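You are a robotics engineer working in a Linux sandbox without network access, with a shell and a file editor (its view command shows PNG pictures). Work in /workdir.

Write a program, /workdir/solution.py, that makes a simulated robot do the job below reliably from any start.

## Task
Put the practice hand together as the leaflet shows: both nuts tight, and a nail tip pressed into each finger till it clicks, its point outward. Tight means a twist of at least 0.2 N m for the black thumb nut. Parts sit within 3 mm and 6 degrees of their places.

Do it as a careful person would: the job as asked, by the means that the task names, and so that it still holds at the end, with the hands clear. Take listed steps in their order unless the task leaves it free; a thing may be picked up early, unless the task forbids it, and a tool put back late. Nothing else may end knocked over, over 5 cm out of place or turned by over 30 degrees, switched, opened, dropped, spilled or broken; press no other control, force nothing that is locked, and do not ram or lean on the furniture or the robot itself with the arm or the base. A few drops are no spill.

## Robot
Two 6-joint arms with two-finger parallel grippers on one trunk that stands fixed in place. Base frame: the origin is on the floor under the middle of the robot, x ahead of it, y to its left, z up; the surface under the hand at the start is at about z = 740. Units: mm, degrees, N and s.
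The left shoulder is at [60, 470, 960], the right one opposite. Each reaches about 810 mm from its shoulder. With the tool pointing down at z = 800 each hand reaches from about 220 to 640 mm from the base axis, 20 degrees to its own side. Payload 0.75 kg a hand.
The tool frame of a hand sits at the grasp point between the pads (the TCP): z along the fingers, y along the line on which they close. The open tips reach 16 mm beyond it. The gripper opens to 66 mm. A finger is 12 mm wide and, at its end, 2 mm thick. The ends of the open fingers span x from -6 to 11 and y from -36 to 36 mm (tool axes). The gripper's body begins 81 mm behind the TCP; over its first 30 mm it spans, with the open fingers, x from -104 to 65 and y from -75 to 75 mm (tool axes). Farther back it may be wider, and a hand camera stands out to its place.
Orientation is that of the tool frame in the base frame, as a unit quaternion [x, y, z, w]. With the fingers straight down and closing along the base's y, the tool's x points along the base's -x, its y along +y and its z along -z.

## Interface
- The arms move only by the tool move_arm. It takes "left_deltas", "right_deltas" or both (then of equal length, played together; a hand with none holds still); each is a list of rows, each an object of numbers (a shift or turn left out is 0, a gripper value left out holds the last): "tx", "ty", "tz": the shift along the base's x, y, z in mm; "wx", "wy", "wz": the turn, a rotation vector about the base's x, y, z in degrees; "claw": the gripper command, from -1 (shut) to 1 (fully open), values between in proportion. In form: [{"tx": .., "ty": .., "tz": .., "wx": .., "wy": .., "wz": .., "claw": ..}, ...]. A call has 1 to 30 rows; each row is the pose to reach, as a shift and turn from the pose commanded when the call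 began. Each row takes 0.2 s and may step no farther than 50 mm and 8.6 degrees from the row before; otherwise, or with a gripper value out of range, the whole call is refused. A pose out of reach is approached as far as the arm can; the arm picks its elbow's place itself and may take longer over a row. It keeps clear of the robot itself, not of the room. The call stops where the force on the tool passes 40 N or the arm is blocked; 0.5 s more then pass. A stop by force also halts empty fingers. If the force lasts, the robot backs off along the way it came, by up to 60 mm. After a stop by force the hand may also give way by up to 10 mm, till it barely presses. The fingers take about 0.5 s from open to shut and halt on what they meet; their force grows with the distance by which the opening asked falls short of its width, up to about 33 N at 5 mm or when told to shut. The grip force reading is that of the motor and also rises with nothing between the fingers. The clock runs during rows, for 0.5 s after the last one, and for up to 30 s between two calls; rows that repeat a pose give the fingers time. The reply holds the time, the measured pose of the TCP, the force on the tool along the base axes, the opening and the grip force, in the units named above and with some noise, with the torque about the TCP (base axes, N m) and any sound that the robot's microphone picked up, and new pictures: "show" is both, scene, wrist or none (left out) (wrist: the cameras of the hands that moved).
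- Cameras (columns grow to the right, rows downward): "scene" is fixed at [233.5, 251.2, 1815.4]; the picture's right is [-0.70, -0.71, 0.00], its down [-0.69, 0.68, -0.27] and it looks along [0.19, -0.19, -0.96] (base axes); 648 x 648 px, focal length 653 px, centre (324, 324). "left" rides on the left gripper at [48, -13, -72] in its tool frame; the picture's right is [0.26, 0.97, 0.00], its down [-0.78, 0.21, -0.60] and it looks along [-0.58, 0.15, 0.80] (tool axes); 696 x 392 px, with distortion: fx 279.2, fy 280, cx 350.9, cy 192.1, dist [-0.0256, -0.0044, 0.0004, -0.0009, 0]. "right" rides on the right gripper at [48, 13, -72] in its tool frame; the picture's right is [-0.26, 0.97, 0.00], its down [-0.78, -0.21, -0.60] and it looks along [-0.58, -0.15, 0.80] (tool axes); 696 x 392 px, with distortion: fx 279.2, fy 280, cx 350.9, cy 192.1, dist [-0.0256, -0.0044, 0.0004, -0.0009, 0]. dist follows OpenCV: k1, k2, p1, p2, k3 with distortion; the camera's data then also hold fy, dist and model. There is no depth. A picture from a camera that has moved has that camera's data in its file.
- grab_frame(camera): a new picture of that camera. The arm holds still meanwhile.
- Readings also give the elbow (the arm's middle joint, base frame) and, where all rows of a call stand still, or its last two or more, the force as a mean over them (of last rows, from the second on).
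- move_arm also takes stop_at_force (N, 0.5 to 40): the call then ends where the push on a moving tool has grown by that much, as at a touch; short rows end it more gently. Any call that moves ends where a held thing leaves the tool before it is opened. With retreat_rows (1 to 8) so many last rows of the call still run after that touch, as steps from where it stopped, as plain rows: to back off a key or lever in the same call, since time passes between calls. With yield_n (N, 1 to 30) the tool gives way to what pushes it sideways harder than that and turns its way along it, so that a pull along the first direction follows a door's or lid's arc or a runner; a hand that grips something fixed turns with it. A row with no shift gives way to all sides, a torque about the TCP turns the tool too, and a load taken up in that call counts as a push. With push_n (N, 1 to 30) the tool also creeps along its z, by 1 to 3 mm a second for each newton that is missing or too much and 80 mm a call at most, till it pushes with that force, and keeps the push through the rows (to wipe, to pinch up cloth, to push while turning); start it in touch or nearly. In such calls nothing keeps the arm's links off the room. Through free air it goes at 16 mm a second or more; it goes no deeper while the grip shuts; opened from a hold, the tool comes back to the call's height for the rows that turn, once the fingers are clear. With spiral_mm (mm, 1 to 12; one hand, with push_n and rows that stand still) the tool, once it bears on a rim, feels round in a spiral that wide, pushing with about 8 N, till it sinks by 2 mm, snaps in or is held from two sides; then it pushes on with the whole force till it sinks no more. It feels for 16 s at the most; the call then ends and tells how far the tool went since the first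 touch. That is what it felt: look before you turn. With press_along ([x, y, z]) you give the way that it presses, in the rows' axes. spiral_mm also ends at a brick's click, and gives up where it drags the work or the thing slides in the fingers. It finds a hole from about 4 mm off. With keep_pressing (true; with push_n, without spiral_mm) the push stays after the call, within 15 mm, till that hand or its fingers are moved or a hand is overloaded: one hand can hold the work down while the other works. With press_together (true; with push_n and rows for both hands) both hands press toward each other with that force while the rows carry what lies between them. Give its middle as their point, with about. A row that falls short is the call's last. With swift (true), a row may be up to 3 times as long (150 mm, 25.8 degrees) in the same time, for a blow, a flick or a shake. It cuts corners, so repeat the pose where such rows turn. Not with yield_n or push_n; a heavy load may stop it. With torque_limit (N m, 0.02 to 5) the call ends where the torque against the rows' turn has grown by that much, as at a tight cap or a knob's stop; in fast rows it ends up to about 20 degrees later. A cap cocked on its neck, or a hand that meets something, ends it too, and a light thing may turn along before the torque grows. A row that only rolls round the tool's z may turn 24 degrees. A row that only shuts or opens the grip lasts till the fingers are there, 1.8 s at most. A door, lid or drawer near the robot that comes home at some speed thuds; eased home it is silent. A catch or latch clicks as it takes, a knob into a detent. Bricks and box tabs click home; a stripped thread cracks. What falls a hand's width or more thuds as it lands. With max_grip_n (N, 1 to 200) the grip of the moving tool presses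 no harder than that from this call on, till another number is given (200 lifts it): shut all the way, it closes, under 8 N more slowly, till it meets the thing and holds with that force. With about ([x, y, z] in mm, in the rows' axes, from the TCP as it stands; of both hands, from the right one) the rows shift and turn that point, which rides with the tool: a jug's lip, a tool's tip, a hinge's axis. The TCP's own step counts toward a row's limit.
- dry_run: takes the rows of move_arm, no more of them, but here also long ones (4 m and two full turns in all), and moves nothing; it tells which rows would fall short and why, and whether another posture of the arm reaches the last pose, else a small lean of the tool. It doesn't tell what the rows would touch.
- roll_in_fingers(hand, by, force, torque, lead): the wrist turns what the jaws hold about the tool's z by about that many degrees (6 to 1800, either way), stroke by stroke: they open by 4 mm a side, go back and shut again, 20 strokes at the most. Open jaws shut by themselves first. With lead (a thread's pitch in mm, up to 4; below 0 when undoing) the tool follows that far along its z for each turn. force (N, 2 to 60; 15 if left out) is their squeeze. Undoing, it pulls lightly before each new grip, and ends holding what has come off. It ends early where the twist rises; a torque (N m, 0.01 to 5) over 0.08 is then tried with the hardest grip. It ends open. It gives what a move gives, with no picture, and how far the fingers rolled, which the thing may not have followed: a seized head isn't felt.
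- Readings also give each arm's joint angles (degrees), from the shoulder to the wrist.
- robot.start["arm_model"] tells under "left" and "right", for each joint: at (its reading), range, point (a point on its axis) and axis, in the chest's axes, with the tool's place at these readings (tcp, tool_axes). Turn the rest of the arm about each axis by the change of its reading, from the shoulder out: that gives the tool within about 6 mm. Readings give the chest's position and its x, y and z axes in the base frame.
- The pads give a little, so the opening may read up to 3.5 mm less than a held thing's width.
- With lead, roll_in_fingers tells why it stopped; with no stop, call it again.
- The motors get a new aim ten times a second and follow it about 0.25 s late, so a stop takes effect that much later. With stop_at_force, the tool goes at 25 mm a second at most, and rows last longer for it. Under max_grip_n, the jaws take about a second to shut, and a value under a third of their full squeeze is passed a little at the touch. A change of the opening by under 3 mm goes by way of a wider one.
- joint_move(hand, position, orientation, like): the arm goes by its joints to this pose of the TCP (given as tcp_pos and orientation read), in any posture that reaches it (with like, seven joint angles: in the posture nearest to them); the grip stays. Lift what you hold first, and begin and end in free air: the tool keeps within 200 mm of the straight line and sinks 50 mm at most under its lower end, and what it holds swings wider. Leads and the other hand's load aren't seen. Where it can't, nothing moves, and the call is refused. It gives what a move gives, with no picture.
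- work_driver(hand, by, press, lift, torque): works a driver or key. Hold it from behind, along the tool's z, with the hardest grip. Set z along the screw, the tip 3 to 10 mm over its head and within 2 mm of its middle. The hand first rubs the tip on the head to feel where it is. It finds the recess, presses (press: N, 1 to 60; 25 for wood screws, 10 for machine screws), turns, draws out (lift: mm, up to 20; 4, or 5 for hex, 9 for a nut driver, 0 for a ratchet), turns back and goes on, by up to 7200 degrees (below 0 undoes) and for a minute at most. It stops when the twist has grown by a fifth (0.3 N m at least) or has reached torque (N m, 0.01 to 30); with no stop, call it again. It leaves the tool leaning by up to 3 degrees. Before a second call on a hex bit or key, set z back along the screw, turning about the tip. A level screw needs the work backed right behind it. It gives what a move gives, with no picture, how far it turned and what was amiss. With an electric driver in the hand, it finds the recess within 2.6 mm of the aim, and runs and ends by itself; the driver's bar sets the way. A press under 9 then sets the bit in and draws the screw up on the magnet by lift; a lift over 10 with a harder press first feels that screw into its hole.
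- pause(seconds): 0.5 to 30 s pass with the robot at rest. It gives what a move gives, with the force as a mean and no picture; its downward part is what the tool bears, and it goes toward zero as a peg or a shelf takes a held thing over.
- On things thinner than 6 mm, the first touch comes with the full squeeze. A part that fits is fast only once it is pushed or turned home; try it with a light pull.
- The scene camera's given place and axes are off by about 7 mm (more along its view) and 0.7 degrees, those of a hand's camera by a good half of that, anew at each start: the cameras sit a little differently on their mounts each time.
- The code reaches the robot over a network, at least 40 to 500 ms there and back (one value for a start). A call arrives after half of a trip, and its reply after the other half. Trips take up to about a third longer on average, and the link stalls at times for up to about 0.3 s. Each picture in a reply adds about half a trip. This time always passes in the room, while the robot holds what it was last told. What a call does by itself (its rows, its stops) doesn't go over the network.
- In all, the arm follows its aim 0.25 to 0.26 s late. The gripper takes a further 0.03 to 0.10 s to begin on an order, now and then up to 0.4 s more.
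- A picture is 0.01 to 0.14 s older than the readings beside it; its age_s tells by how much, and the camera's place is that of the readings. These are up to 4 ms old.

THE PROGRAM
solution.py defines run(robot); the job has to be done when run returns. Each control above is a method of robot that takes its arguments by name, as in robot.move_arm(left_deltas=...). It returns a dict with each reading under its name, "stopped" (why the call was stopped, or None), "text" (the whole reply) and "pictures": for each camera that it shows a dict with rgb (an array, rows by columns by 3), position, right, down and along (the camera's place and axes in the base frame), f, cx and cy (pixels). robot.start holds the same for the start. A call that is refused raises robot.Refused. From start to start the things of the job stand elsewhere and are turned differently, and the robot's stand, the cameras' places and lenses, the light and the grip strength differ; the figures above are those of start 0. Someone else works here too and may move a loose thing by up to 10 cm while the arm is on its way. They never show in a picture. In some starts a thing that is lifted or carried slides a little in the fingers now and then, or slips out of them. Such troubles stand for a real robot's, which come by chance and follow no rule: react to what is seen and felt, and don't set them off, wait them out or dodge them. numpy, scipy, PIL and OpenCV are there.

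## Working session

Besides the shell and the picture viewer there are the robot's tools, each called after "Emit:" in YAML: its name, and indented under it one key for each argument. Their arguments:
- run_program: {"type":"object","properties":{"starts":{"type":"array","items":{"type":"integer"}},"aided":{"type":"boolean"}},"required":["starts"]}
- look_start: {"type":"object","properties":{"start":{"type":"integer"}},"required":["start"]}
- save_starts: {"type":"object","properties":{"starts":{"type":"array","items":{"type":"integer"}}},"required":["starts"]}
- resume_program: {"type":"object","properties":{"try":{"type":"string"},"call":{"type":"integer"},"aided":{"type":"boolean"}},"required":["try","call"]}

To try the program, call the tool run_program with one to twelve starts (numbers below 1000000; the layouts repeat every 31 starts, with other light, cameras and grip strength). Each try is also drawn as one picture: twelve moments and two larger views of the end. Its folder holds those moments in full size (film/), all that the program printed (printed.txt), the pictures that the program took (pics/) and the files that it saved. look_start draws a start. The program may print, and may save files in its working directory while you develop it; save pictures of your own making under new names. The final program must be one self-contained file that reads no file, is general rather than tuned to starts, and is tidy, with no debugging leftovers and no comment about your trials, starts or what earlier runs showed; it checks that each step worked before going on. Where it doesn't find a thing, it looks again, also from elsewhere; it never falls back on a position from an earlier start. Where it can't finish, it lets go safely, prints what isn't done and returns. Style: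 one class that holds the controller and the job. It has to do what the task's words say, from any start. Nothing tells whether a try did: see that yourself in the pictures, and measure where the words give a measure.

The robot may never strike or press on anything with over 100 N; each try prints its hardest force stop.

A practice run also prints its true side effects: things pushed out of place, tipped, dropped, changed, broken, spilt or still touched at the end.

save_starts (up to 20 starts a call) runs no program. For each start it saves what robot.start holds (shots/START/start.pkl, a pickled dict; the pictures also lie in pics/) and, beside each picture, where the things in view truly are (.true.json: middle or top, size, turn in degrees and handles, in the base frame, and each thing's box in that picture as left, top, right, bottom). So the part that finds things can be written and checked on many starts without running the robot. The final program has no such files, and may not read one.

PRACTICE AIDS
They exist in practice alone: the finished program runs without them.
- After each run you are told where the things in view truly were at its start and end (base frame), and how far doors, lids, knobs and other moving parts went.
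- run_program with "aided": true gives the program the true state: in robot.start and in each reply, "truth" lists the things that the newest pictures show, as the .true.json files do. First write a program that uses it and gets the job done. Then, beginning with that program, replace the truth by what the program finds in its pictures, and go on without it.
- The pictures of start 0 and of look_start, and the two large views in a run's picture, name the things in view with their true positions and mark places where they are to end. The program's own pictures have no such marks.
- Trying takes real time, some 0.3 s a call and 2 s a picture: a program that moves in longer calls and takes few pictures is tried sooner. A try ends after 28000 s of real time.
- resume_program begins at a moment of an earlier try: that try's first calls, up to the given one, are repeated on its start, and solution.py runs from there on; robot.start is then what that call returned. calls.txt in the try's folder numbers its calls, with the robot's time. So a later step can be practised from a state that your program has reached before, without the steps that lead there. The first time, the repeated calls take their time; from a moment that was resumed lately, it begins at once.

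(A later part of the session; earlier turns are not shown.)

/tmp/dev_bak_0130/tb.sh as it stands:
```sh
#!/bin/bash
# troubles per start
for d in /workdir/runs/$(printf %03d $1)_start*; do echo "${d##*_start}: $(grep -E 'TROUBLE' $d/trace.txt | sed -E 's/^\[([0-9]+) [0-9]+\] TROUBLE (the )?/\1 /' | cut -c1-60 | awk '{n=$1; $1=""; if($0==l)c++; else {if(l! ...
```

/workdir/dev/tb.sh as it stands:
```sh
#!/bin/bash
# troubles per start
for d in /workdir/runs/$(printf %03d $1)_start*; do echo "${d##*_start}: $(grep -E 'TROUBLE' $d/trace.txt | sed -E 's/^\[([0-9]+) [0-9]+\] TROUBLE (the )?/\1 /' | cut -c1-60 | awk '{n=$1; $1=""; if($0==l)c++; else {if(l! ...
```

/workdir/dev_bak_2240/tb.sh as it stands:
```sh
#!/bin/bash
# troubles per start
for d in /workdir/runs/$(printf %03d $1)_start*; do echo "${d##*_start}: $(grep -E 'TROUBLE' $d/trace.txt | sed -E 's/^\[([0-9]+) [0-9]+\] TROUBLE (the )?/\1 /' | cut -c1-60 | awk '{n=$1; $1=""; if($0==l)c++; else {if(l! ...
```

Emit:
run_program:
  starts: [122,124,129,131,132,140,178,125,134,136,137,139]
  aided: true

```text
start 122: the program ran to its end; ended at 1941 s after 998 calls; force stops 0; side effects: none; picture: runs/032_start122/film.png
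truly, at the start (base frame, mm): hand rest middle [561.0, 25.0, 784.0], turned -90.0 degrees; round riser middle [453.0, 149.0, 755.0], turned -72.0 degrees; round riser middle [371.0, 125.0, 749.0], turned 111.0 degrees; finger bolster middle [494.0, 346.0, 760.0], turned -4.0 degrees; palm shell middle [566.0, 205.0, 755.0], turned -169.0 degrees; practice thumb middle [698.0, -426.0, 749.0], turned -81.0 degrees; medium practice finger middle [652.0, -139.0, 755.0], turned -166.0 degrees; long practice finger middle [397.0, -253.0, 752.0], turned -12.0 degrees; medium practice finger middle [575.0, -397.0, 752.0], turned -127.0 degrees; short practice finger middle [644.0, -248.0, 755.0], turned 87.0 degrees; domed hand shell middle [679.0, 400.0, 753.0], turned -104.0 degrees; black thumb nut middle [464.0, -114.0, 752.0], turned 69.0 degrees; black thumb nut middle [439.0, -404.0, 746.0], turned 29.0 degrees; red nail tip middle [508.0, -130.0, 757.0], turned -90.0 degrees; red nail tip middle [508.0, -180.0, 757.0], turned -90.0 degrees; red nail tip middle [508.0, -230.0, 757.0], turned -90.0 degrees
truly, at the end (base frame, mm): hand rest middle [463.0, 54.0, 784.0], turned -9.0 degrees; finger bolster middle [459.0, -28.0, 772.0], turned 171.0 degrees; practice thumb middle [416.0, 80.0, 795.0], turned -60.0 degrees; long practice finger middle [449.0, -1.0, 795.0], turned -14.0 degrees; medium practice finger middle [424.0, 10.0, 795.0], turned -22.0 degrees; short practice finger middle [506.0, 3.0, 795.0], turned 7.0 degrees; domed hand shell middle [480.0, 98.0, 801.0], turned -9.0 degrees; black thumb nut middle [477.0, 79.0, 815.0], turned 156.0 degrees; black thumb nut middle [488.0, 144.0, 815.0], turned -153.0 degrees; red nail tip middle [510.0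, -30.0, 796.0], turned 7.0 degrees; red nail tip middle [475.0, -39.0, 797.0], turned -5.0 degrees
The practice hand is put together.
wall 2586 cpu 95

start 124: the program ran to its end; ended at 1578 s after 942 calls; force stops 0; side effects: none; picture: runs/032_start124/film.png
truly, at the start (base frame, mm): hand rest middle [461.0, 25.0, 784.0], turned -90.0 degrees; round riser middle [294.0, 133.0, 749.0], turned -126.0 degrees; round riser middle [286.0, -86.0, 749.0], turned 83.0 degrees; finger bolster middle [320.0, 371.0, 760.0], turned 64.0 degrees; palm shell middle [517.0, 205.0, 755.0], turned -90.0 degrees; practice thumb middle [553.0, -327.0, 755.0], turned -65.0 degrees; medium practice finger middle [578.0, -139.0, 755.0], turned 74.0 degrees; long practice finger middle [333.0, -429.0, 749.0], turned 116.0 degrees; medium practice finger middle [498.0, -90.0, 755.0], turned 93.0 degrees; short practice finger middle [583.0, -422.0, 749.0], turned -153.0 degrees; domed hand shell middle [547.0, 370.0, 753.0], turned -133.0 degrees; black thumb nut middle [616.0, -236.0, 747.0], turned 127.0 degrees; black thumb nut middle [561.0, -264.0, 752.0], turned 22.0 degrees; red nail tip middle [408.0, -130.0, 757.0], turned -90.0 degrees; red nail tip middle [408.0, -180.0, 757.0], turned -90.0 degrees; red nail tip middle [408.0, -230.0, 757.0], turned -90.0 degrees
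truly, at the end (base frame, mm): hand rest middle [381.0, 71.0, 784.0], turned -2.0 degrees; finger bolster middle [387.0, -10.0, 772.0], turned 178.0 degrees; palm shell middle [392.0, 117.0, 785.0], turned -3.0 degrees; practice thumb middle [331.0, 93.0, 795.0], turned -53.0 degrees; medium practice finger middle [403.0, 20.0, 795.0], turned 4.0 degrees; long practice finger middle [374.0, 16.0, 795.0], turned -6.0 degrees; medium practice finger middle [348.0, 24.0, 795.0], turned -14.0 degrees; short practice finger middle [429.0, 26.0, 795.0], turned 12.0 degrees; domed hand shell middle [393.0, 117.0, 801.0], turned -2.0 degrees; black thumb nut middle [392.0, 98.0, 815.0], turned 101.0 degrees; black thumb nut middle [395.0, 164.0, 815.0], turned -166.0 degrees; red nail tip middle [406.0, -20.0, 796.0], turned 3.0 degrees; red nail tip middle [369.0, -30.0, 796.0], turned -7.0 degrees; red nail tip middle [337.0, -15.0, 796.0], turned -17.0 degrees; red nail tip middle [304.0, 72.0, 797.0], turned -53.0 degrees; red nail tip middle [436.0, -6.0, 796.0], turned 13.0 degrees
The practice hand is put together.
wall 2382 cpu 77

start 129: the program ran to its end; ended at 1300 s after 750 calls; force stops 0; side effects: none; picture: runs/032_start129/film.png
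truly, at the start (base frame, mm): hand rest middle [504.0, -40.0, 784.0], turned 86.0 degrees; round riser middle [339.0, 80.0, 755.0], turned 15.0 degrees; round riser middle [279.0, 233.0, 749.0], turned -94.0 degrees; finger bolster middle [332.0, 266.0, 760.0], turned 92.0 degrees; palm shell middle [517.0, 155.0, 755.0], turned -90.0 degrees; practice thumb middle [509.0, -501.0, 749.0], turned 71.0 degrees; medium practice finger middle [560.0, -179.0, 755.0], turned 84.0 degrees; long practice finger middle [564.0, -406.0, 755.0], turned 103.0 degrees; medium practice finger middle [518.0, -288.0, 755.0], turned 172.0 degrees; short practice finger middle [294.0, -165.0, 753.0], turned 147.0 degrees; domed hand shell middle [511.0, 337.0, 753.0], turned 13.0 degrees; black thumb nut middle [614.0, -255.0, 750.0], turned 65.0 degrees; black thumb nut middle [325.0, -263.0, 752.0], turned 161.0 degrees; red nail tip middle [408.0, -180.0, 757.0], turned -90.0 degrees; red nail tip middle [408.0, -230.0, 757.0], turned -90.0 degrees; red nail tip middle [408.0, -280.0, 757.0], turned -90.0 degrees
truly, at the end (base frame, mm): hand rest middle [362.0, 0.0, 784.0], turned 27.0 degrees; finger bolster middle [408.0, -68.0, 772.0], turned -153.0 degrees; palm shell middle [350.0, 45.0, 785.0], turned 26.0 degrees; practice thumb middle [309.0, -6.0, 795.0], turned -22.0 degrees; medium practice finger middle [403.0, -36.0, 795.0], turned 27.0 degrees; long practice finger middle [380.0, -54.0, 795.0], turned 19.0 degrees; medium practice finger middle [354.0, -59.0, 795.0], turned 12.0 degrees; short practice finger middle [426.0, -16.0, 795.0], turned 43.0 degrees; domed hand shell middle [350.0, 45.0, 801.0], turned 27.0 degrees; black thumb nut middle [359.0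, 29.0, 815.0], turned 88.0 degrees; black thumb nut middle [329.0, 87.0, 815.0], turned -122.0 degrees; red nail tip middle [395.0, -97.0, 796.0], turned 19.0 degrees; red nail tip middle [449.0, -41.0, 796.0], turned 43.0 degrees; red nail tip middle [421.0, -71.0, 796.0], turned 29.0 degrees; red nail tip middle [296.0, -38.0, 797.0], turned -21.0 degrees; red nail tip middle [362.0, -97.0, 798.0], turned 11.0 degrees
The practice hand is put together.
wall 2001 cpu 65

start 131: the program ran to its end; ended at 1570 s after 906 calls; force stops 0; side effects: none; picture: runs/032_start131/film.png
truly, at the start (base frame, mm): hand rest middle [424.0, 37.0, 784.0], turned 83.0 degrees; round riser middle [370.0, 244.0, 755.0], turned 20.0 degrees; round riser middle [430.0, 304.0, 755.0], turned 171.0 degrees; finger bolster middle [344.0, 377.0, 760.0], turned -10.0 degrees; palm shell middle [566.0, 214.0, 755.0], turned 84.0 degrees; practice thumb middle [419.0, -467.0, 749.0], turned 128.0 degrees; medium practice finger middle [576.0, -444.0, 749.0], turned 148.0 degrees; long practice finger middle [324.0, -244.0, 755.0], turned -121.0 degrees; medium practice finger middle [334.0, -326.0, 755.0], turned -116.0 degrees; short practice finger middle [593.0, -128.0, 755.0], turned -156.0 degrees; domed hand shell middle [561.0, 384.0, 753.0], turned -98.0 degrees; black thumb nut middle [571.0, -282.0, 752.0], turned -151.0 degrees; black thumb nut middle [644.0, -214.0, 746.0], turned -45.0 degrees; red nail tip middle [408.0, -130.0, 757.0], turned -90.0 degrees; red nail tip middle [408.0, -180.0, 757.0], turned -90.0 degrees; red nail tip middle [408.0, -230.0, 757.0], turned -90.0 degrees
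truly, at the end (base frame, mm): hand rest middle [349.0, 34.0, 784.0], turned -1.0 degrees; finger bolster middle [359.0, -47.0, 772.0], turned 179.0 degrees; palm shell middle [359.0, 80.0, 785.0], turned -2.0 degrees; practice thumb middle [299.0, 54.0, 795.0], turned -50.0 degrees; medium practice finger middle [369.0, -17.0, 795.0], turned 0.0 degrees; long practice finger middle [343.0, -22.0, 795.0], turned -5.0 degrees; medium practice finger middle [314.0, -13.0, 795.0], turned -18.0 degrees; short practice finger middle [400.0, -9.0, 795.0], turned 17.0 degrees; domed hand shell middle [359.0, 81.0, 801.0], turned -1.0 degrees; black thumb nut middle [361.0, 127.0, 815.0], turned 116.0 degrees; black thumb nut middle [360.0, 61.0, 815.0], turned -45.0 degrees; red nail tip middle [340.0, -67.0, 796.0], turned -5.0 degrees; red nail tip middle [369.0, -57.0, 797.0], turned 0.0 degrees; red nail tip middle [398.0, -45.0, 793.0], turned -159.0 degrees; red nail tip middle [302.0, -50.0, 796.0], turned -15.0 degrees; red nail tip middle [273.0, 32.0, 797.0], turned -51.0 degrees
Not done: fit the nail of the little finger, and the 0 steps after it.
wall 2294 cpu 108

start 132: the program ran to its end; ended at 1271 s after 757 calls; force stops 0; side effects: none; picture: runs/032_start132/film.png
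truly, at the start (base frame, mm): hand rest middle [482.0, 73.0, 784.0], turned 77.0 degrees; round riser middle [496.0, 405.0, 755.0], turned -86.0 degrees; round riser middle [272.0, 286.0, 749.0], turned -88.0 degrees; finger bolster middle [325.0, 390.0, 759.0], turned 43.0 degrees; palm shell middle [538.0, 243.0, 755.0], turned -92.0 degrees; practice thumb middle [331.0, -424.0, 749.0], turned 20.0 degrees; medium practice finger middle [602.0, -213.0, 755.0], turned -15.0 degrees; long practice finger middle [556.0, -322.0, 755.0], turned 81.0 degrees; medium practice finger middle [464.0, -225.0, 755.0], turned -172.0 degrees; short practice finger middle [521.0, -143.0, 755.0], turned -92.0 degrees; domed hand shell middle [602.0, 396.0, 753.0], turned -10.0 degrees; black thumb nut middle [276.0, -229.0, 746.0], turned 96.0 degrees; black thumb nut middle [356.0, -188.0, 752.0], turned -100.0 degrees; red nail tip middle [415.0, -87.0, 757.0], turned -92.0 degrees; red nail tip middle [413.0, -137.0, 757.0], turned -92.0 degrees; red nail tip middle [411.0, -187.0, 757.0], turned -92.0 degrees
truly, at the end (base frame, mm): hand rest middle [376.0, 72.0, 784.0], turned -1.0 degrees; finger bolster middle [386.0, -9.0, 772.0], turned 180.0 degrees; palm shell middle [386.0, 119.0, 785.0], turned 0.0 degrees; practice thumb middle [326.0, 92.0, 795.0], turned -50.0 degrees; medium practice finger middle [399.0, 23.0, 795.0], turned 5.0 degrees; long practice finger middle [371.0, 17.0, 795.0], turned -5.0 degrees; medium practice finger middle [342.0, 24.0, 795.0], turned -16.0 degrees; short practice finger middle [426.0, 30.0, 795.0], turned 14.0 degrees; domed hand shell middle [386.0, 118.0, 801.0], turned -1.0 degrees; black thumb nut middle [386.0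, 99.0, 815.0], turned -119.0 degrees; black thumb nut middle [387.0, 165.0, 815.0], turned 58.0 degrees; red nail tip middle [434.0, -2.0, 796.0], turned 15.0 degrees; red nail tip middle [403.0, -17.0, 796.0], turned 5.0 degrees; red nail tip middle [367.0, -29.0, 797.0], turned -6.0 degrees; red nail tip middle [331.0, -14.0, 797.0], turned -16.0 degrees; red nail tip middle [300.0, 69.0, 797.0], turned -49.0 degrees
The practice hand is put together.
wall 2063 cpu 65

start 140: the program ran to its end; ended at 433 s after 222 calls; force stops 0; side effects: hand bolster is still touched; picture: runs/032_start140/film.png
truly, at the start (base frame, mm): hand rest middle [380.0, -30.0, 784.0], turned 87.0 degrees; round riser middle [624.0, 48.0, 749.0], turned -66.0 degrees; round riser middle [304.0, 184.0, 754.0], turned 91.0 degrees; finger bolster middle [329.0, 333.0, 760.0], turned -5.0 degrees; palm shell middle [534.0, 154.0, 755.0], turned 83.0 degrees; practice thumb middle [621.0, -180.0, 749.0], turned 1.0 degrees; medium practice finger middle [493.0, -218.0, 755.0], turned 76.0 degrees; long practice finger middle [489.0, -512.0, 749.0], turned -163.0 degrees; medium practice finger middle [521.0, -309.0, 755.0], turned 100.0 degrees; short practice finger middle [324.0, -393.0, 755.0], turned -170.0 degrees; domed hand shell middle [517.0, 290.0, 753.0], turned -90.0 degrees; black thumb nut middle [283.0, -314.0, 746.0], turned -41.0 degrees; black thumb nut middle [349.0, -175.0, 752.0], turned 87.0 degrees; red nail tip middle [408.0, -180.0, 757.0], turned -90.0 degrees; red nail tip middle [408.0, -230.0, 757.0], turned -90.0 degrees; red nail tip middle [408.0, -280.0, 757.0], turned -90.0 degrees
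truly, at the end (base frame, mm): hand rest middle [368.0, -11.0, 784.0], turned -1.0 degrees; round riser middle [378.0, 16.0, 767.0], turned -128.0 degrees; round riser middle [379.0, 83.0, 767.0], turned 157.0 degrees; finger bolster middle [379.0, -95.0, 790.0], turned 179.0 degrees; palm shell middle [553.0, 471.0, 749.0], turned 90.0 degrees; practice thumb middle [621.0, -180.0, 749.0], turned 1.0 degrees; medium practice finger middle [493.0, -218.0, 755.0], turned 76.0 degrees; long practice finger middle [489.0, -512.0, 749.0], turned -163.0 degrees; medium practice finger middle [521.0, -309.0, 755.0], turned 100.0 degrees; short practice finger middle [324.0, -393.0, 755.0], turned -170.0 degrees; domed hand shell middle [517.0, 290.0, 753.0], turned -90.0 degrees; black thumb nut middle [283.0, -314.0, 746.0], turned -41.0 degrees; black thumb nut middle [349.0, -175.0, 752.0], turned 87.0 degrees; red nail tip middle [408.0, -180.0, 757.0], turned -90.0 degrees; red nail tip middle [408.0, -230.0, 757.0], turned -90.0 degrees; red nail tip middle [408.0, -280.0, 757.0], turned -90.0 degrees
^^^^^
  File "solution.py", line 1274, in inch
    slack = self.lead(arm, arm.joints, np.sign(waist))[0] - joints_for(arm.shoulder, arm.aim)[0]
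                                                            ~~~~~~~~~~^^^^^^^^^^^^^^^^^^^^^^^
  File "solution.py", line 147, in joints_for
    x, y, z = np.moveaxis(wrist_centre(shoulder, tool), -1, 0)
                          ~~~~~~~~~~~~^^^^^^^^^^^^^^^^
  File "solution.py", line 142, in wrist_centre
    return tool[..., :3, 3] - tool[..., :3, 2] * HAND_LENGTH - shoulder
           ~~~~^^^^^^^^^^^^
TypeError: 'NoneType' object is not subscriptable

wall 617 cpu 48

start 178: the program ran to its end; ended at 1590 s after 993 calls; force stops 0; side effects: none; picture: runs/032_start178/film.png
truly, at the start (base frame, mm): hand rest middle [423.0, 22.0, 784.0], turned 3.0 degrees; round riser middle [626.0, 259.0, 749.0], turned 120.0 degrees; round riser middle [420.0, 321.0, 755.0], turned -6.0 degrees; finger bolster middle [359.0, 213.0, 760.0], turned 164.0 degrees; palm shell middle [517.0, 205.0, 755.0], turned -90.0 degrees; medium practice finger middle [591.0, -57.0, 755.0], turned 168.0 degrees; long practice finger middle [499.0, -368.0, 755.0], turned -29.0 degrees; medium practice finger middle [522.0, -234.0, 755.0], turned -90.0 degrees; short practice finger middle [297.0, -182.0, 752.0], turned 168.0 degrees; domed hand shell middle [603.0, 361.0, 753.0], turned -93.0 degrees; black thumb nut middle [601.0, -154.0, 752.0], turned 77.0 degrees; black thumb nut middle [299.0, 39.0, 747.0], turned 2.0 degrees; red nail tip middle [408.0, -130.0, 757.0], turned -90.0 degrees; red nail tip middle [408.0, -180.0, 757.0], turned -90.0 degrees; red nail tip middle [408.0, -230.0, 757.0], turned -90.0 degrees; red nail tip middle [408.0, -280.0, 757.0], turned -90.0 degrees
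truly, at the end (base frame, mm): hand rest middle [364.0, 32.0, 784.0], turned 5.0 degrees; finger bolster middle [381.0, -49.0, 772.0], turned 5.0 degrees; palm shell middle [369.0, 78.0, 785.0], turned 4.0 degrees; practice thumb middle [312.0, 47.0, 795.0], turned -45.0 degrees; medium practice finger middle [388.0, -17.0, 795.0], turned 5.0 degrees; long practice finger middle [363.0, -25.0, 795.0], turned 0.0 degrees; medium practice finger middle [336.0, -20.0, 795.0], turned -8.0 degrees; short practice finger middle [416.0, -7.0, 795.0], turned 18.0 degrees; domed hand shell middle [370.0, 79.0, 801.0], turned 5.0 degrees; black thumb nut middle [372.0, 60.0, 815.0], turned 74.0 degrees; black thumb nut middle [366.0, 125.0, 815.0], turned -73.0 degrees; red nail tip middle [288.0, 22.0, 797.0], turned -44.0 degrees; red nail tip middle [426.0, -39.0, 796.0], turned 18.0 degrees; red nail tip middle [392.0, -56.0, 798.0], turned 7.0 degrees; red nail tip middle [362.0, -70.0, 797.0], turned 0.0 degrees; red nail tip middle [330.0, -59.0, 798.0], turned -8.0 degrees
The practice hand is put together.
wall 2689 cpu 74

start 125: the program ran to its end; ended at 1467 s after 837 calls; force stops 0; side effects: none; picture: runs/032_start125/film.png
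truly, at the start (base frame, mm): hand rest middle [461.0, 25.0, 784.0], turned -90.0 degrees; round riser middle [283.0, 150.0, 749.0], turned -149.0 degrees; round riser middle [283.0, 284.0, 749.0], turned 110.0 degrees; finger bolster middle [421.0, 246.0, 760.0], turned 96.0 degrees; palm shell middle [538.0, 247.0, 755.0], turned 91.0 degrees; practice thumb middle [491.0, -247.0, 755.0], turned 73.0 degrees; medium practice finger middle [555.0, -111.0, 755.0], turned 60.0 degrees; long practice finger middle [556.0, -359.0, 755.0], turned -16.0 degrees; medium practice finger middle [621.0, -231.0, 749.0], turned -8.0 degrees; short practice finger middle [513.0, -184.0, 755.0], turned 63.0 degrees; domed hand shell middle [504.0, 420.0, 752.0], turned -134.0 degrees; black thumb nut middle [483.0, -99.0, 752.0], turned -98.0 degrees; black thumb nut middle [284.0, -126.0, 746.0], turned -131.0 degrees; red nail tip middle [408.0, -130.0, 757.0], turned -90.0 degrees; red nail tip middle [408.0, -180.0, 757.0], turned -90.0 degrees; red nail tip middle [408.0, -230.0, 757.0], turned -90.0 degrees
truly, at the end (base frame, mm): hand rest middle [370.0, 35.0, 784.0], turned -27.0 degrees; finger bolster middle [342.0, -43.0, 772.0], turned -27.0 degrees; palm shell middle [399.0, 72.0, 785.0], turned -28.0 degrees; practice thumb middle [334.0, 75.0, 795.0], turned -75.0 degrees; medium practice finger middle [367.0, -19.0, 795.0], turned -23.0 degrees; long practice finger middle [340.0, -11.0, 795.0], turned -31.0 degrees; medium practice finger middle [319.0, 7.0, 795.0], turned -40.0 degrees; short practice finger middle [395.0, -26.0, 795.0], turned -10.0 degrees; domed hand shell middle [400.0, 71.0, 801.0], turned -27.0 degrees; black thumb nut middle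 [391.0, 55.0, 815.0], turned -109.0 degrees; black thumb nut middle [421.0, 114.0, 815.0], turned -145.0 degrees; red nail tip middle [352.0, -56.0, 797.0], turned -24.0 degrees; red nail tip middle [293.0, -23.0, 796.0], turned -41.0 degrees; red nail tip middle [301.0, 66.0, 798.0], turned -77.0 degrees; red nail tip middle [390.0, -59.0, 796.0], turned -10.0 degrees; red nail tip middle [316.0, -50.0, 797.0], turned -31.0 degrees
The practice hand is put together.
wall 2256 cpu 77

start 134: the program ran to its end; ended at 1314 s after 799 calls; force stops 0; side effects: none; picture: runs/032_start134/film.png
truly, at the start (base frame, mm): hand rest middle [507.0, 0.0, 784.0], turned -87.0 degrees; round riser middle [284.0, 195.0, 749.0], turned 45.0 degrees; round riser middle [272.0, 8.0, 749.0], turned 87.0 degrees; finger bolster middle [329.0, 392.0, 760.0], turned 81.0 degrees; palm shell middle [498.0, 219.0, 755.0], turned -116.0 degrees; practice thumb middle [472.0, -355.0, 755.0], turned -137.0 degrees; medium practice finger middle [522.0, -130.0, 755.0], turned -90.0 degrees; long practice finger middle [311.0, -369.0, 755.0], turned 175.0 degrees; medium practice finger middle [612.0, -290.0, 755.0], turned -81.0 degrees; short practice finger middle [603.0, -383.0, 749.0], turned -78.0 degrees; domed hand shell middle [474.0, 381.0, 753.0], turned 180.0 degrees; black thumb nut middle [303.0, -84.0, 750.0], turned -58.0 degrees; black thumb nut middle [462.0, -256.0, 752.0], turned -7.0 degrees; red nail tip middle [408.0, -130.0, 757.0], turned -90.0 degrees; red nail tip middle [408.0, -180.0, 757.0], turned -90.0 degrees; red nail tip middle [408.0, -230.0, 757.0], turned -90.0 degrees
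truly, at the end (base frame, mm): hand rest middle [381.0, 52.0, 784.0], turned -18.0 degrees; finger bolster middle [366.0, -29.0, 772.0], turned -19.0 degrees; palm shell middle [405.0, 92.0, 785.0], turned -20.0 degrees; practice thumb middle [339.0, 86.0, 795.0], turned -69.0 degrees; medium practice finger middle [335.0, 16.0, 795.0], turned -32.0 degrees; long practice finger middle [358.0, 0.0, 795.0], turned -22.0 degrees; medium practice finger middle [384.0, -2.0, 795.0], turned -18.0 degrees; short practice finger middle [416.0, -5.0, 795.0], turned -1.0 degrees; domed hand shell middle [405.0, 93.0, 801.0], turned -18.0 degrees; black thumb nut middle [420.0, 137.0, 815.0], turned -155.0 degrees; black thumb nut middle [399.0, 74.0, 815.0], turned 149.0 degrees; red nail tip middle [372.0, -40.0, 796.0], turned -18.0 degrees; red nail tip middle [341.0, -42.0, 797.0], turned -24.0 degrees; red nail tip middle [314.0, -18.0, 796.0], turned -32.0 degrees; red nail tip middle [415.0, -38.0, 797.0], turned -2.0 degrees; red nail tip middle [308.0, 74.0, 797.0], turned -69.0 degrees
The practice hand is put together.
wall 2174 cpu 70

start 136: the program ran to its end; ended at 1470 s after 716 calls; force stops 0; side effects: none; picture: runs/032_start136/film.png
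truly, at the start (base frame, mm): hand rest middle [523.0, -42.0, 784.0], turned -89.0 degrees; round riser middle [328.0, -28.0, 749.0], turned -4.0 degrees; round riser middle [426.0, -178.0, 755.0], turned 88.0 degrees; finger bolster middle [400.0, 314.0, 760.0], turned 46.0 degrees; palm shell middle [514.0, 146.0, 755.0], turned -82.0 degrees; practice thumb middle [414.0, -271.0, 755.0], turned -154.0 degrees; medium practice finger middle [589.0, -175.0, 755.0], turned -110.0 degrees; long practice finger middle [450.0, -483.0, 749.0], turned 59.0 degrees; medium practice finger middle [645.0, -366.0, 755.0], turned -135.0 degrees; short practice finger middle [526.0, -288.0, 755.0], turned 16.0 degrees; domed hand shell middle [567.0, 348.0, 753.0], turned -36.0 degrees; black thumb nut middle [320.0, -104.0, 746.0], turned 85.0 degrees; black thumb nut middle [349.0, -164.0, 746.0], turned -45.0 degrees; red nail tip middle [473.0, -198.0, 757.0], turned -89.0 degrees; red nail tip middle [474.0, -248.0, 757.0], turned -89.0 degrees; red nail tip middle [475.0, -298.0, 757.0], turned -89.0 degrees
truly, at the end (base frame, mm): hand rest middle [437.0, 33.0, 784.0], turned -19.0 degrees; finger bolster middle [420.0, -48.0, 772.0], turned 161.0 degrees; palm shell middle [461.0, 73.0, 785.0], turned -19.0 degrees; practice thumb middle [396.0, 67.0, 795.0], turned -69.0 degrees; medium practice finger middle [443.0, -22.0, 795.0], turned -14.0 degrees; long practice finger middle [415.0, -19.0, 795.0], turned -23.0 degrees; medium practice finger middle [389.0, -2.0, 795.0], turned -35.0 degrees; short practice finger middle [471.0, -24.0, 795.0], turned -4.0 degrees; domed hand shell middle [460.0, 73.0, 801.0], turned -19.0 degrees; black thumb nut middle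 [476.0, 118.0, 815.0], turned 11.0 degrees; black thumb nut middle [455.0, 55.0, 815.0], turned 160.0 degrees; red nail tip middle [469.0, -57.0, 796.0], turned -2.0 degrees; red nail tip middle [367.0, -35.0, 796.0], turned -35.0 degrees; red nail tip middle [433.0, -61.0, 796.0], turned -15.0 degrees; red nail tip middle [397.0, -61.0, 797.0], turned -23.0 degrees; red nail tip middle [364.0, 54.0, 798.0], turned -69.0 degrees
The practice hand is put together.
wall 2173 cpu 63

start 137: the program ran to its end; ended at 1399 s after 731 calls; force stops 0; side effects: none; picture: runs/032_start137/film.png
truly, at the start (base frame, mm): hand rest middle [461.0, 25.0, 784.0], turned -90.0 degrees; round riser middle [279.0, 274.0, 749.0], turned -85.0 degrees; round riser middle [333.0, 231.0, 755.0], turned -4.0 degrees; finger bolster middle [327.0, 364.0, 760.0], turned 167.0 degrees; palm shell middle [517.0, 205.0, 755.0], turned -90.0 degrees; practice thumb middle [536.0, -138.0, 755.0], turned -75.0 degrees; medium practice finger middle [282.0, 11.0, 752.0], turned -41.0 degrees; long practice finger middle [517.0, -337.0, 755.0], turned 84.0 degrees; medium practice finger middle [591.0, -203.0, 755.0], turned -105.0 degrees; short practice finger middle [359.0, -386.0, 753.0], turned -180.0 degrees; domed hand shell middle [521.0, 383.0, 753.0], turned 80.0 degrees; black thumb nut middle [283.0, -220.0, 746.0], turned 113.0 degrees; black thumb nut middle [545.0, -423.0, 746.0], turned -115.0 degrees; red nail tip middle [408.0, -130.0, 757.0], turned -90.0 degrees; red nail tip middle [408.0, -180.0, 757.0], turned -90.0 degrees; red nail tip middle [408.0, -230.0, 757.0], turned -90.0 degrees
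truly, at the end (base frame, mm): hand rest middle [365.0, 48.0, 784.0], turned -16.0 degrees; finger bolster middle [353.0, -33.0, 772.0], turned -16.0 degrees; palm shell middle [386.0, 89.0, 785.0], turned -17.0 degrees; practice thumb middle [322.0, 80.0, 795.0], turned -65.0 degrees; medium practice finger middle [320.0, 10.0, 795.0], turned -30.0 degrees; long practice finger middle [344.0, -4.0, 795.0], turned -20.0 degrees; medium practice finger middle [371.0, -7.0, 795.0], turned -13.0 degrees; short practice finger middle [401.0, -7.0, 795.0], turned 1.0 degrees; domed hand shell middle [387.0, 90.0, 801.0], turned -16.0 degrees; black thumb nut middle [382.0, 71.0, 815.0], turned -72.0 degrees; black thumb nut middle [400.0, 135.0, 815.0], turned 30.0 degrees; red nail tip middle [402.0, -41.0, 796.0], turned 2.0 degrees; red nail tip middle [291.0, 65.0, 798.0], turned -63.0 degrees; red nail tip middle [328.0, -47.0, 796.0], turned -21.0 degrees; red nail tip middle [362.0, -45.0, 797.0], turned -13.0 degrees; red nail tip middle [300.0, -25.0, 796.0], turned -30.0 degrees
The practice hand is put together.
wall 2179 cpu 66

start 139: the program ran to its end; ended at 1807 s after 875 calls; force stops 0; side effects: none; picture: runs/032_start139/film.png
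truly, at the start (base frame, mm): hand rest middle [511.0, -25.0, 784.0], turned -90.0 degrees; round riser middle [317.0, 10.0, 749.0], turned -146.0 degrees; round riser middle [438.0, 170.0, 755.0], turned -60.0 degrees; finger bolster middle [367.0, 305.0, 760.0], turned 139.0 degrees; palm shell middle [567.0, 155.0, 755.0], turned -90.0 degrees; practice thumb middle [481.0, -488.0, 749.0], turned -23.0 degrees; medium practice finger middle [633.0, -495.0, 749.0], turned -6.0 degrees; long practice finger middle [351.0, -432.0, 750.0], turned 44.0 degrees; medium practice finger middle [332.0, -89.0, 749.0], turned -22.0 degrees; short practice finger middle [371.0, -182.0, 755.0], turned -108.0 degrees; domed hand shell middle [584.0, 330.0, 753.0], turned -22.0 degrees; black thumb nut middle [652.0, -152.0, 752.0], turned -30.0 degrees; black thumb nut middle [547.0, -494.0, 746.0], turned 48.0 degrees; red nail tip middle [458.0, -180.0, 757.0], turned -90.0 degrees; red nail tip middle [458.0, -230.0, 757.0], turned -90.0 degrees; red nail tip middle [458.0, -280.0, 757.0], turned -90.0 degrees
truly, at the end (base frame, mm): hand rest middle [412.0, 30.0, 784.0], turned -9.0 degrees; finger bolster middle [409.0, -52.0, 772.0], turned -9.0 degrees; palm shell middle [429.0, 74.0, 785.0], turned -10.0 degrees; practice thumb middle [365.0, 58.0, 795.0], turned -61.0 degrees; medium practice finger middle [424.0, -23.0, 795.0], turned -9.0 degrees; long practice finger middle [396.0, -24.0, 795.0], turned -16.0 degrees; medium practice finger middle [371.0, -13.0, 795.0], turned -25.0 degrees; short practice finger middle [453.0, -21.0, 795.0], turned 4.0 degrees; domed hand shell middle [429.0, 74.0, 801.0], turned -9.0 degrees; black thumb nut middle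 [437.0, 120.0, 815.0], turned -72.0 degrees; black thumb nut middle [426.0, 55.0, 815.0], turned -88.0 degrees; red nail tip middle [417.0, -63.0, 796.0], turned -10.0 degrees; red nail tip middle [456.0, -54.0, 796.0], turned 7.0 degrees; red nail tip middle [354.0, -49.0, 796.0], turned -25.0 degrees; red nail tip middle [335.0, 41.0, 796.0], turned -61.0 degrees; red nail tip middle [383.0, -68.0, 796.0], turned -16.0 degrees
The practice hand is put together.
wall 2586 cpu 106
```

```bash
cd /workdir/dev; bash tb.sh 32; for d in ../runs/032_*; do echo -n "${d##*start}: "; grep askew $d/trace.txt | awk '{printf "%s ",$4}'; echo; done
```

```text
122: 194 riser slipped out of the jaws; 354 thumb is not where it was; 486 medium finger slipped out of the jaws; 537 ring finger has shifted in the jaws
124: 236 palm is not where it was; 805 nail of the thumb has shifted in the jaws
125: 265 jaws did not get round the medium finger; 281 index finger has shifted in the jaws; 292 medium finger does not lie as it was put down
129: 
131: 151 riser is not where it was; 685 nail is not on its seat; 703 nail has rolled over in the jaws; 807 nail is not on its seat; 815 nail is out of reach x12
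132: 
134: 
136: 
137: 
139: 179 medium finger slipped out of the jaws
140: 
178: 954 nail of the little finger does not go on
122: 1.3 3.3 0.2 -1.7 -1.1 
124: -0.9 3.0 1.5 1.4 -1.8 
125: -0.2 0.8 -0.6 -1.8 -0.4 
129: 1.1 -1.0 -6.8 -6.8 -3.7 
131: -0.7 -0.0 0.7 0.1 -6.4 -1.4 
132: 0.6 0.7 1.2 0.9 -0.7 
134: -0.2 1.7 -0.0 -6.9 -1.0 
136: -0.5 -1.0 0.6 -0.6 -0.1 
137: 1.7 1.7 0.4 -3.0 -0.1 
139: -0.4 -0.3 -3.2 -6.9 -3.1 
140: 
178: 1.5 2.2 -0.8 -7.6 0.1 -7.6 
```

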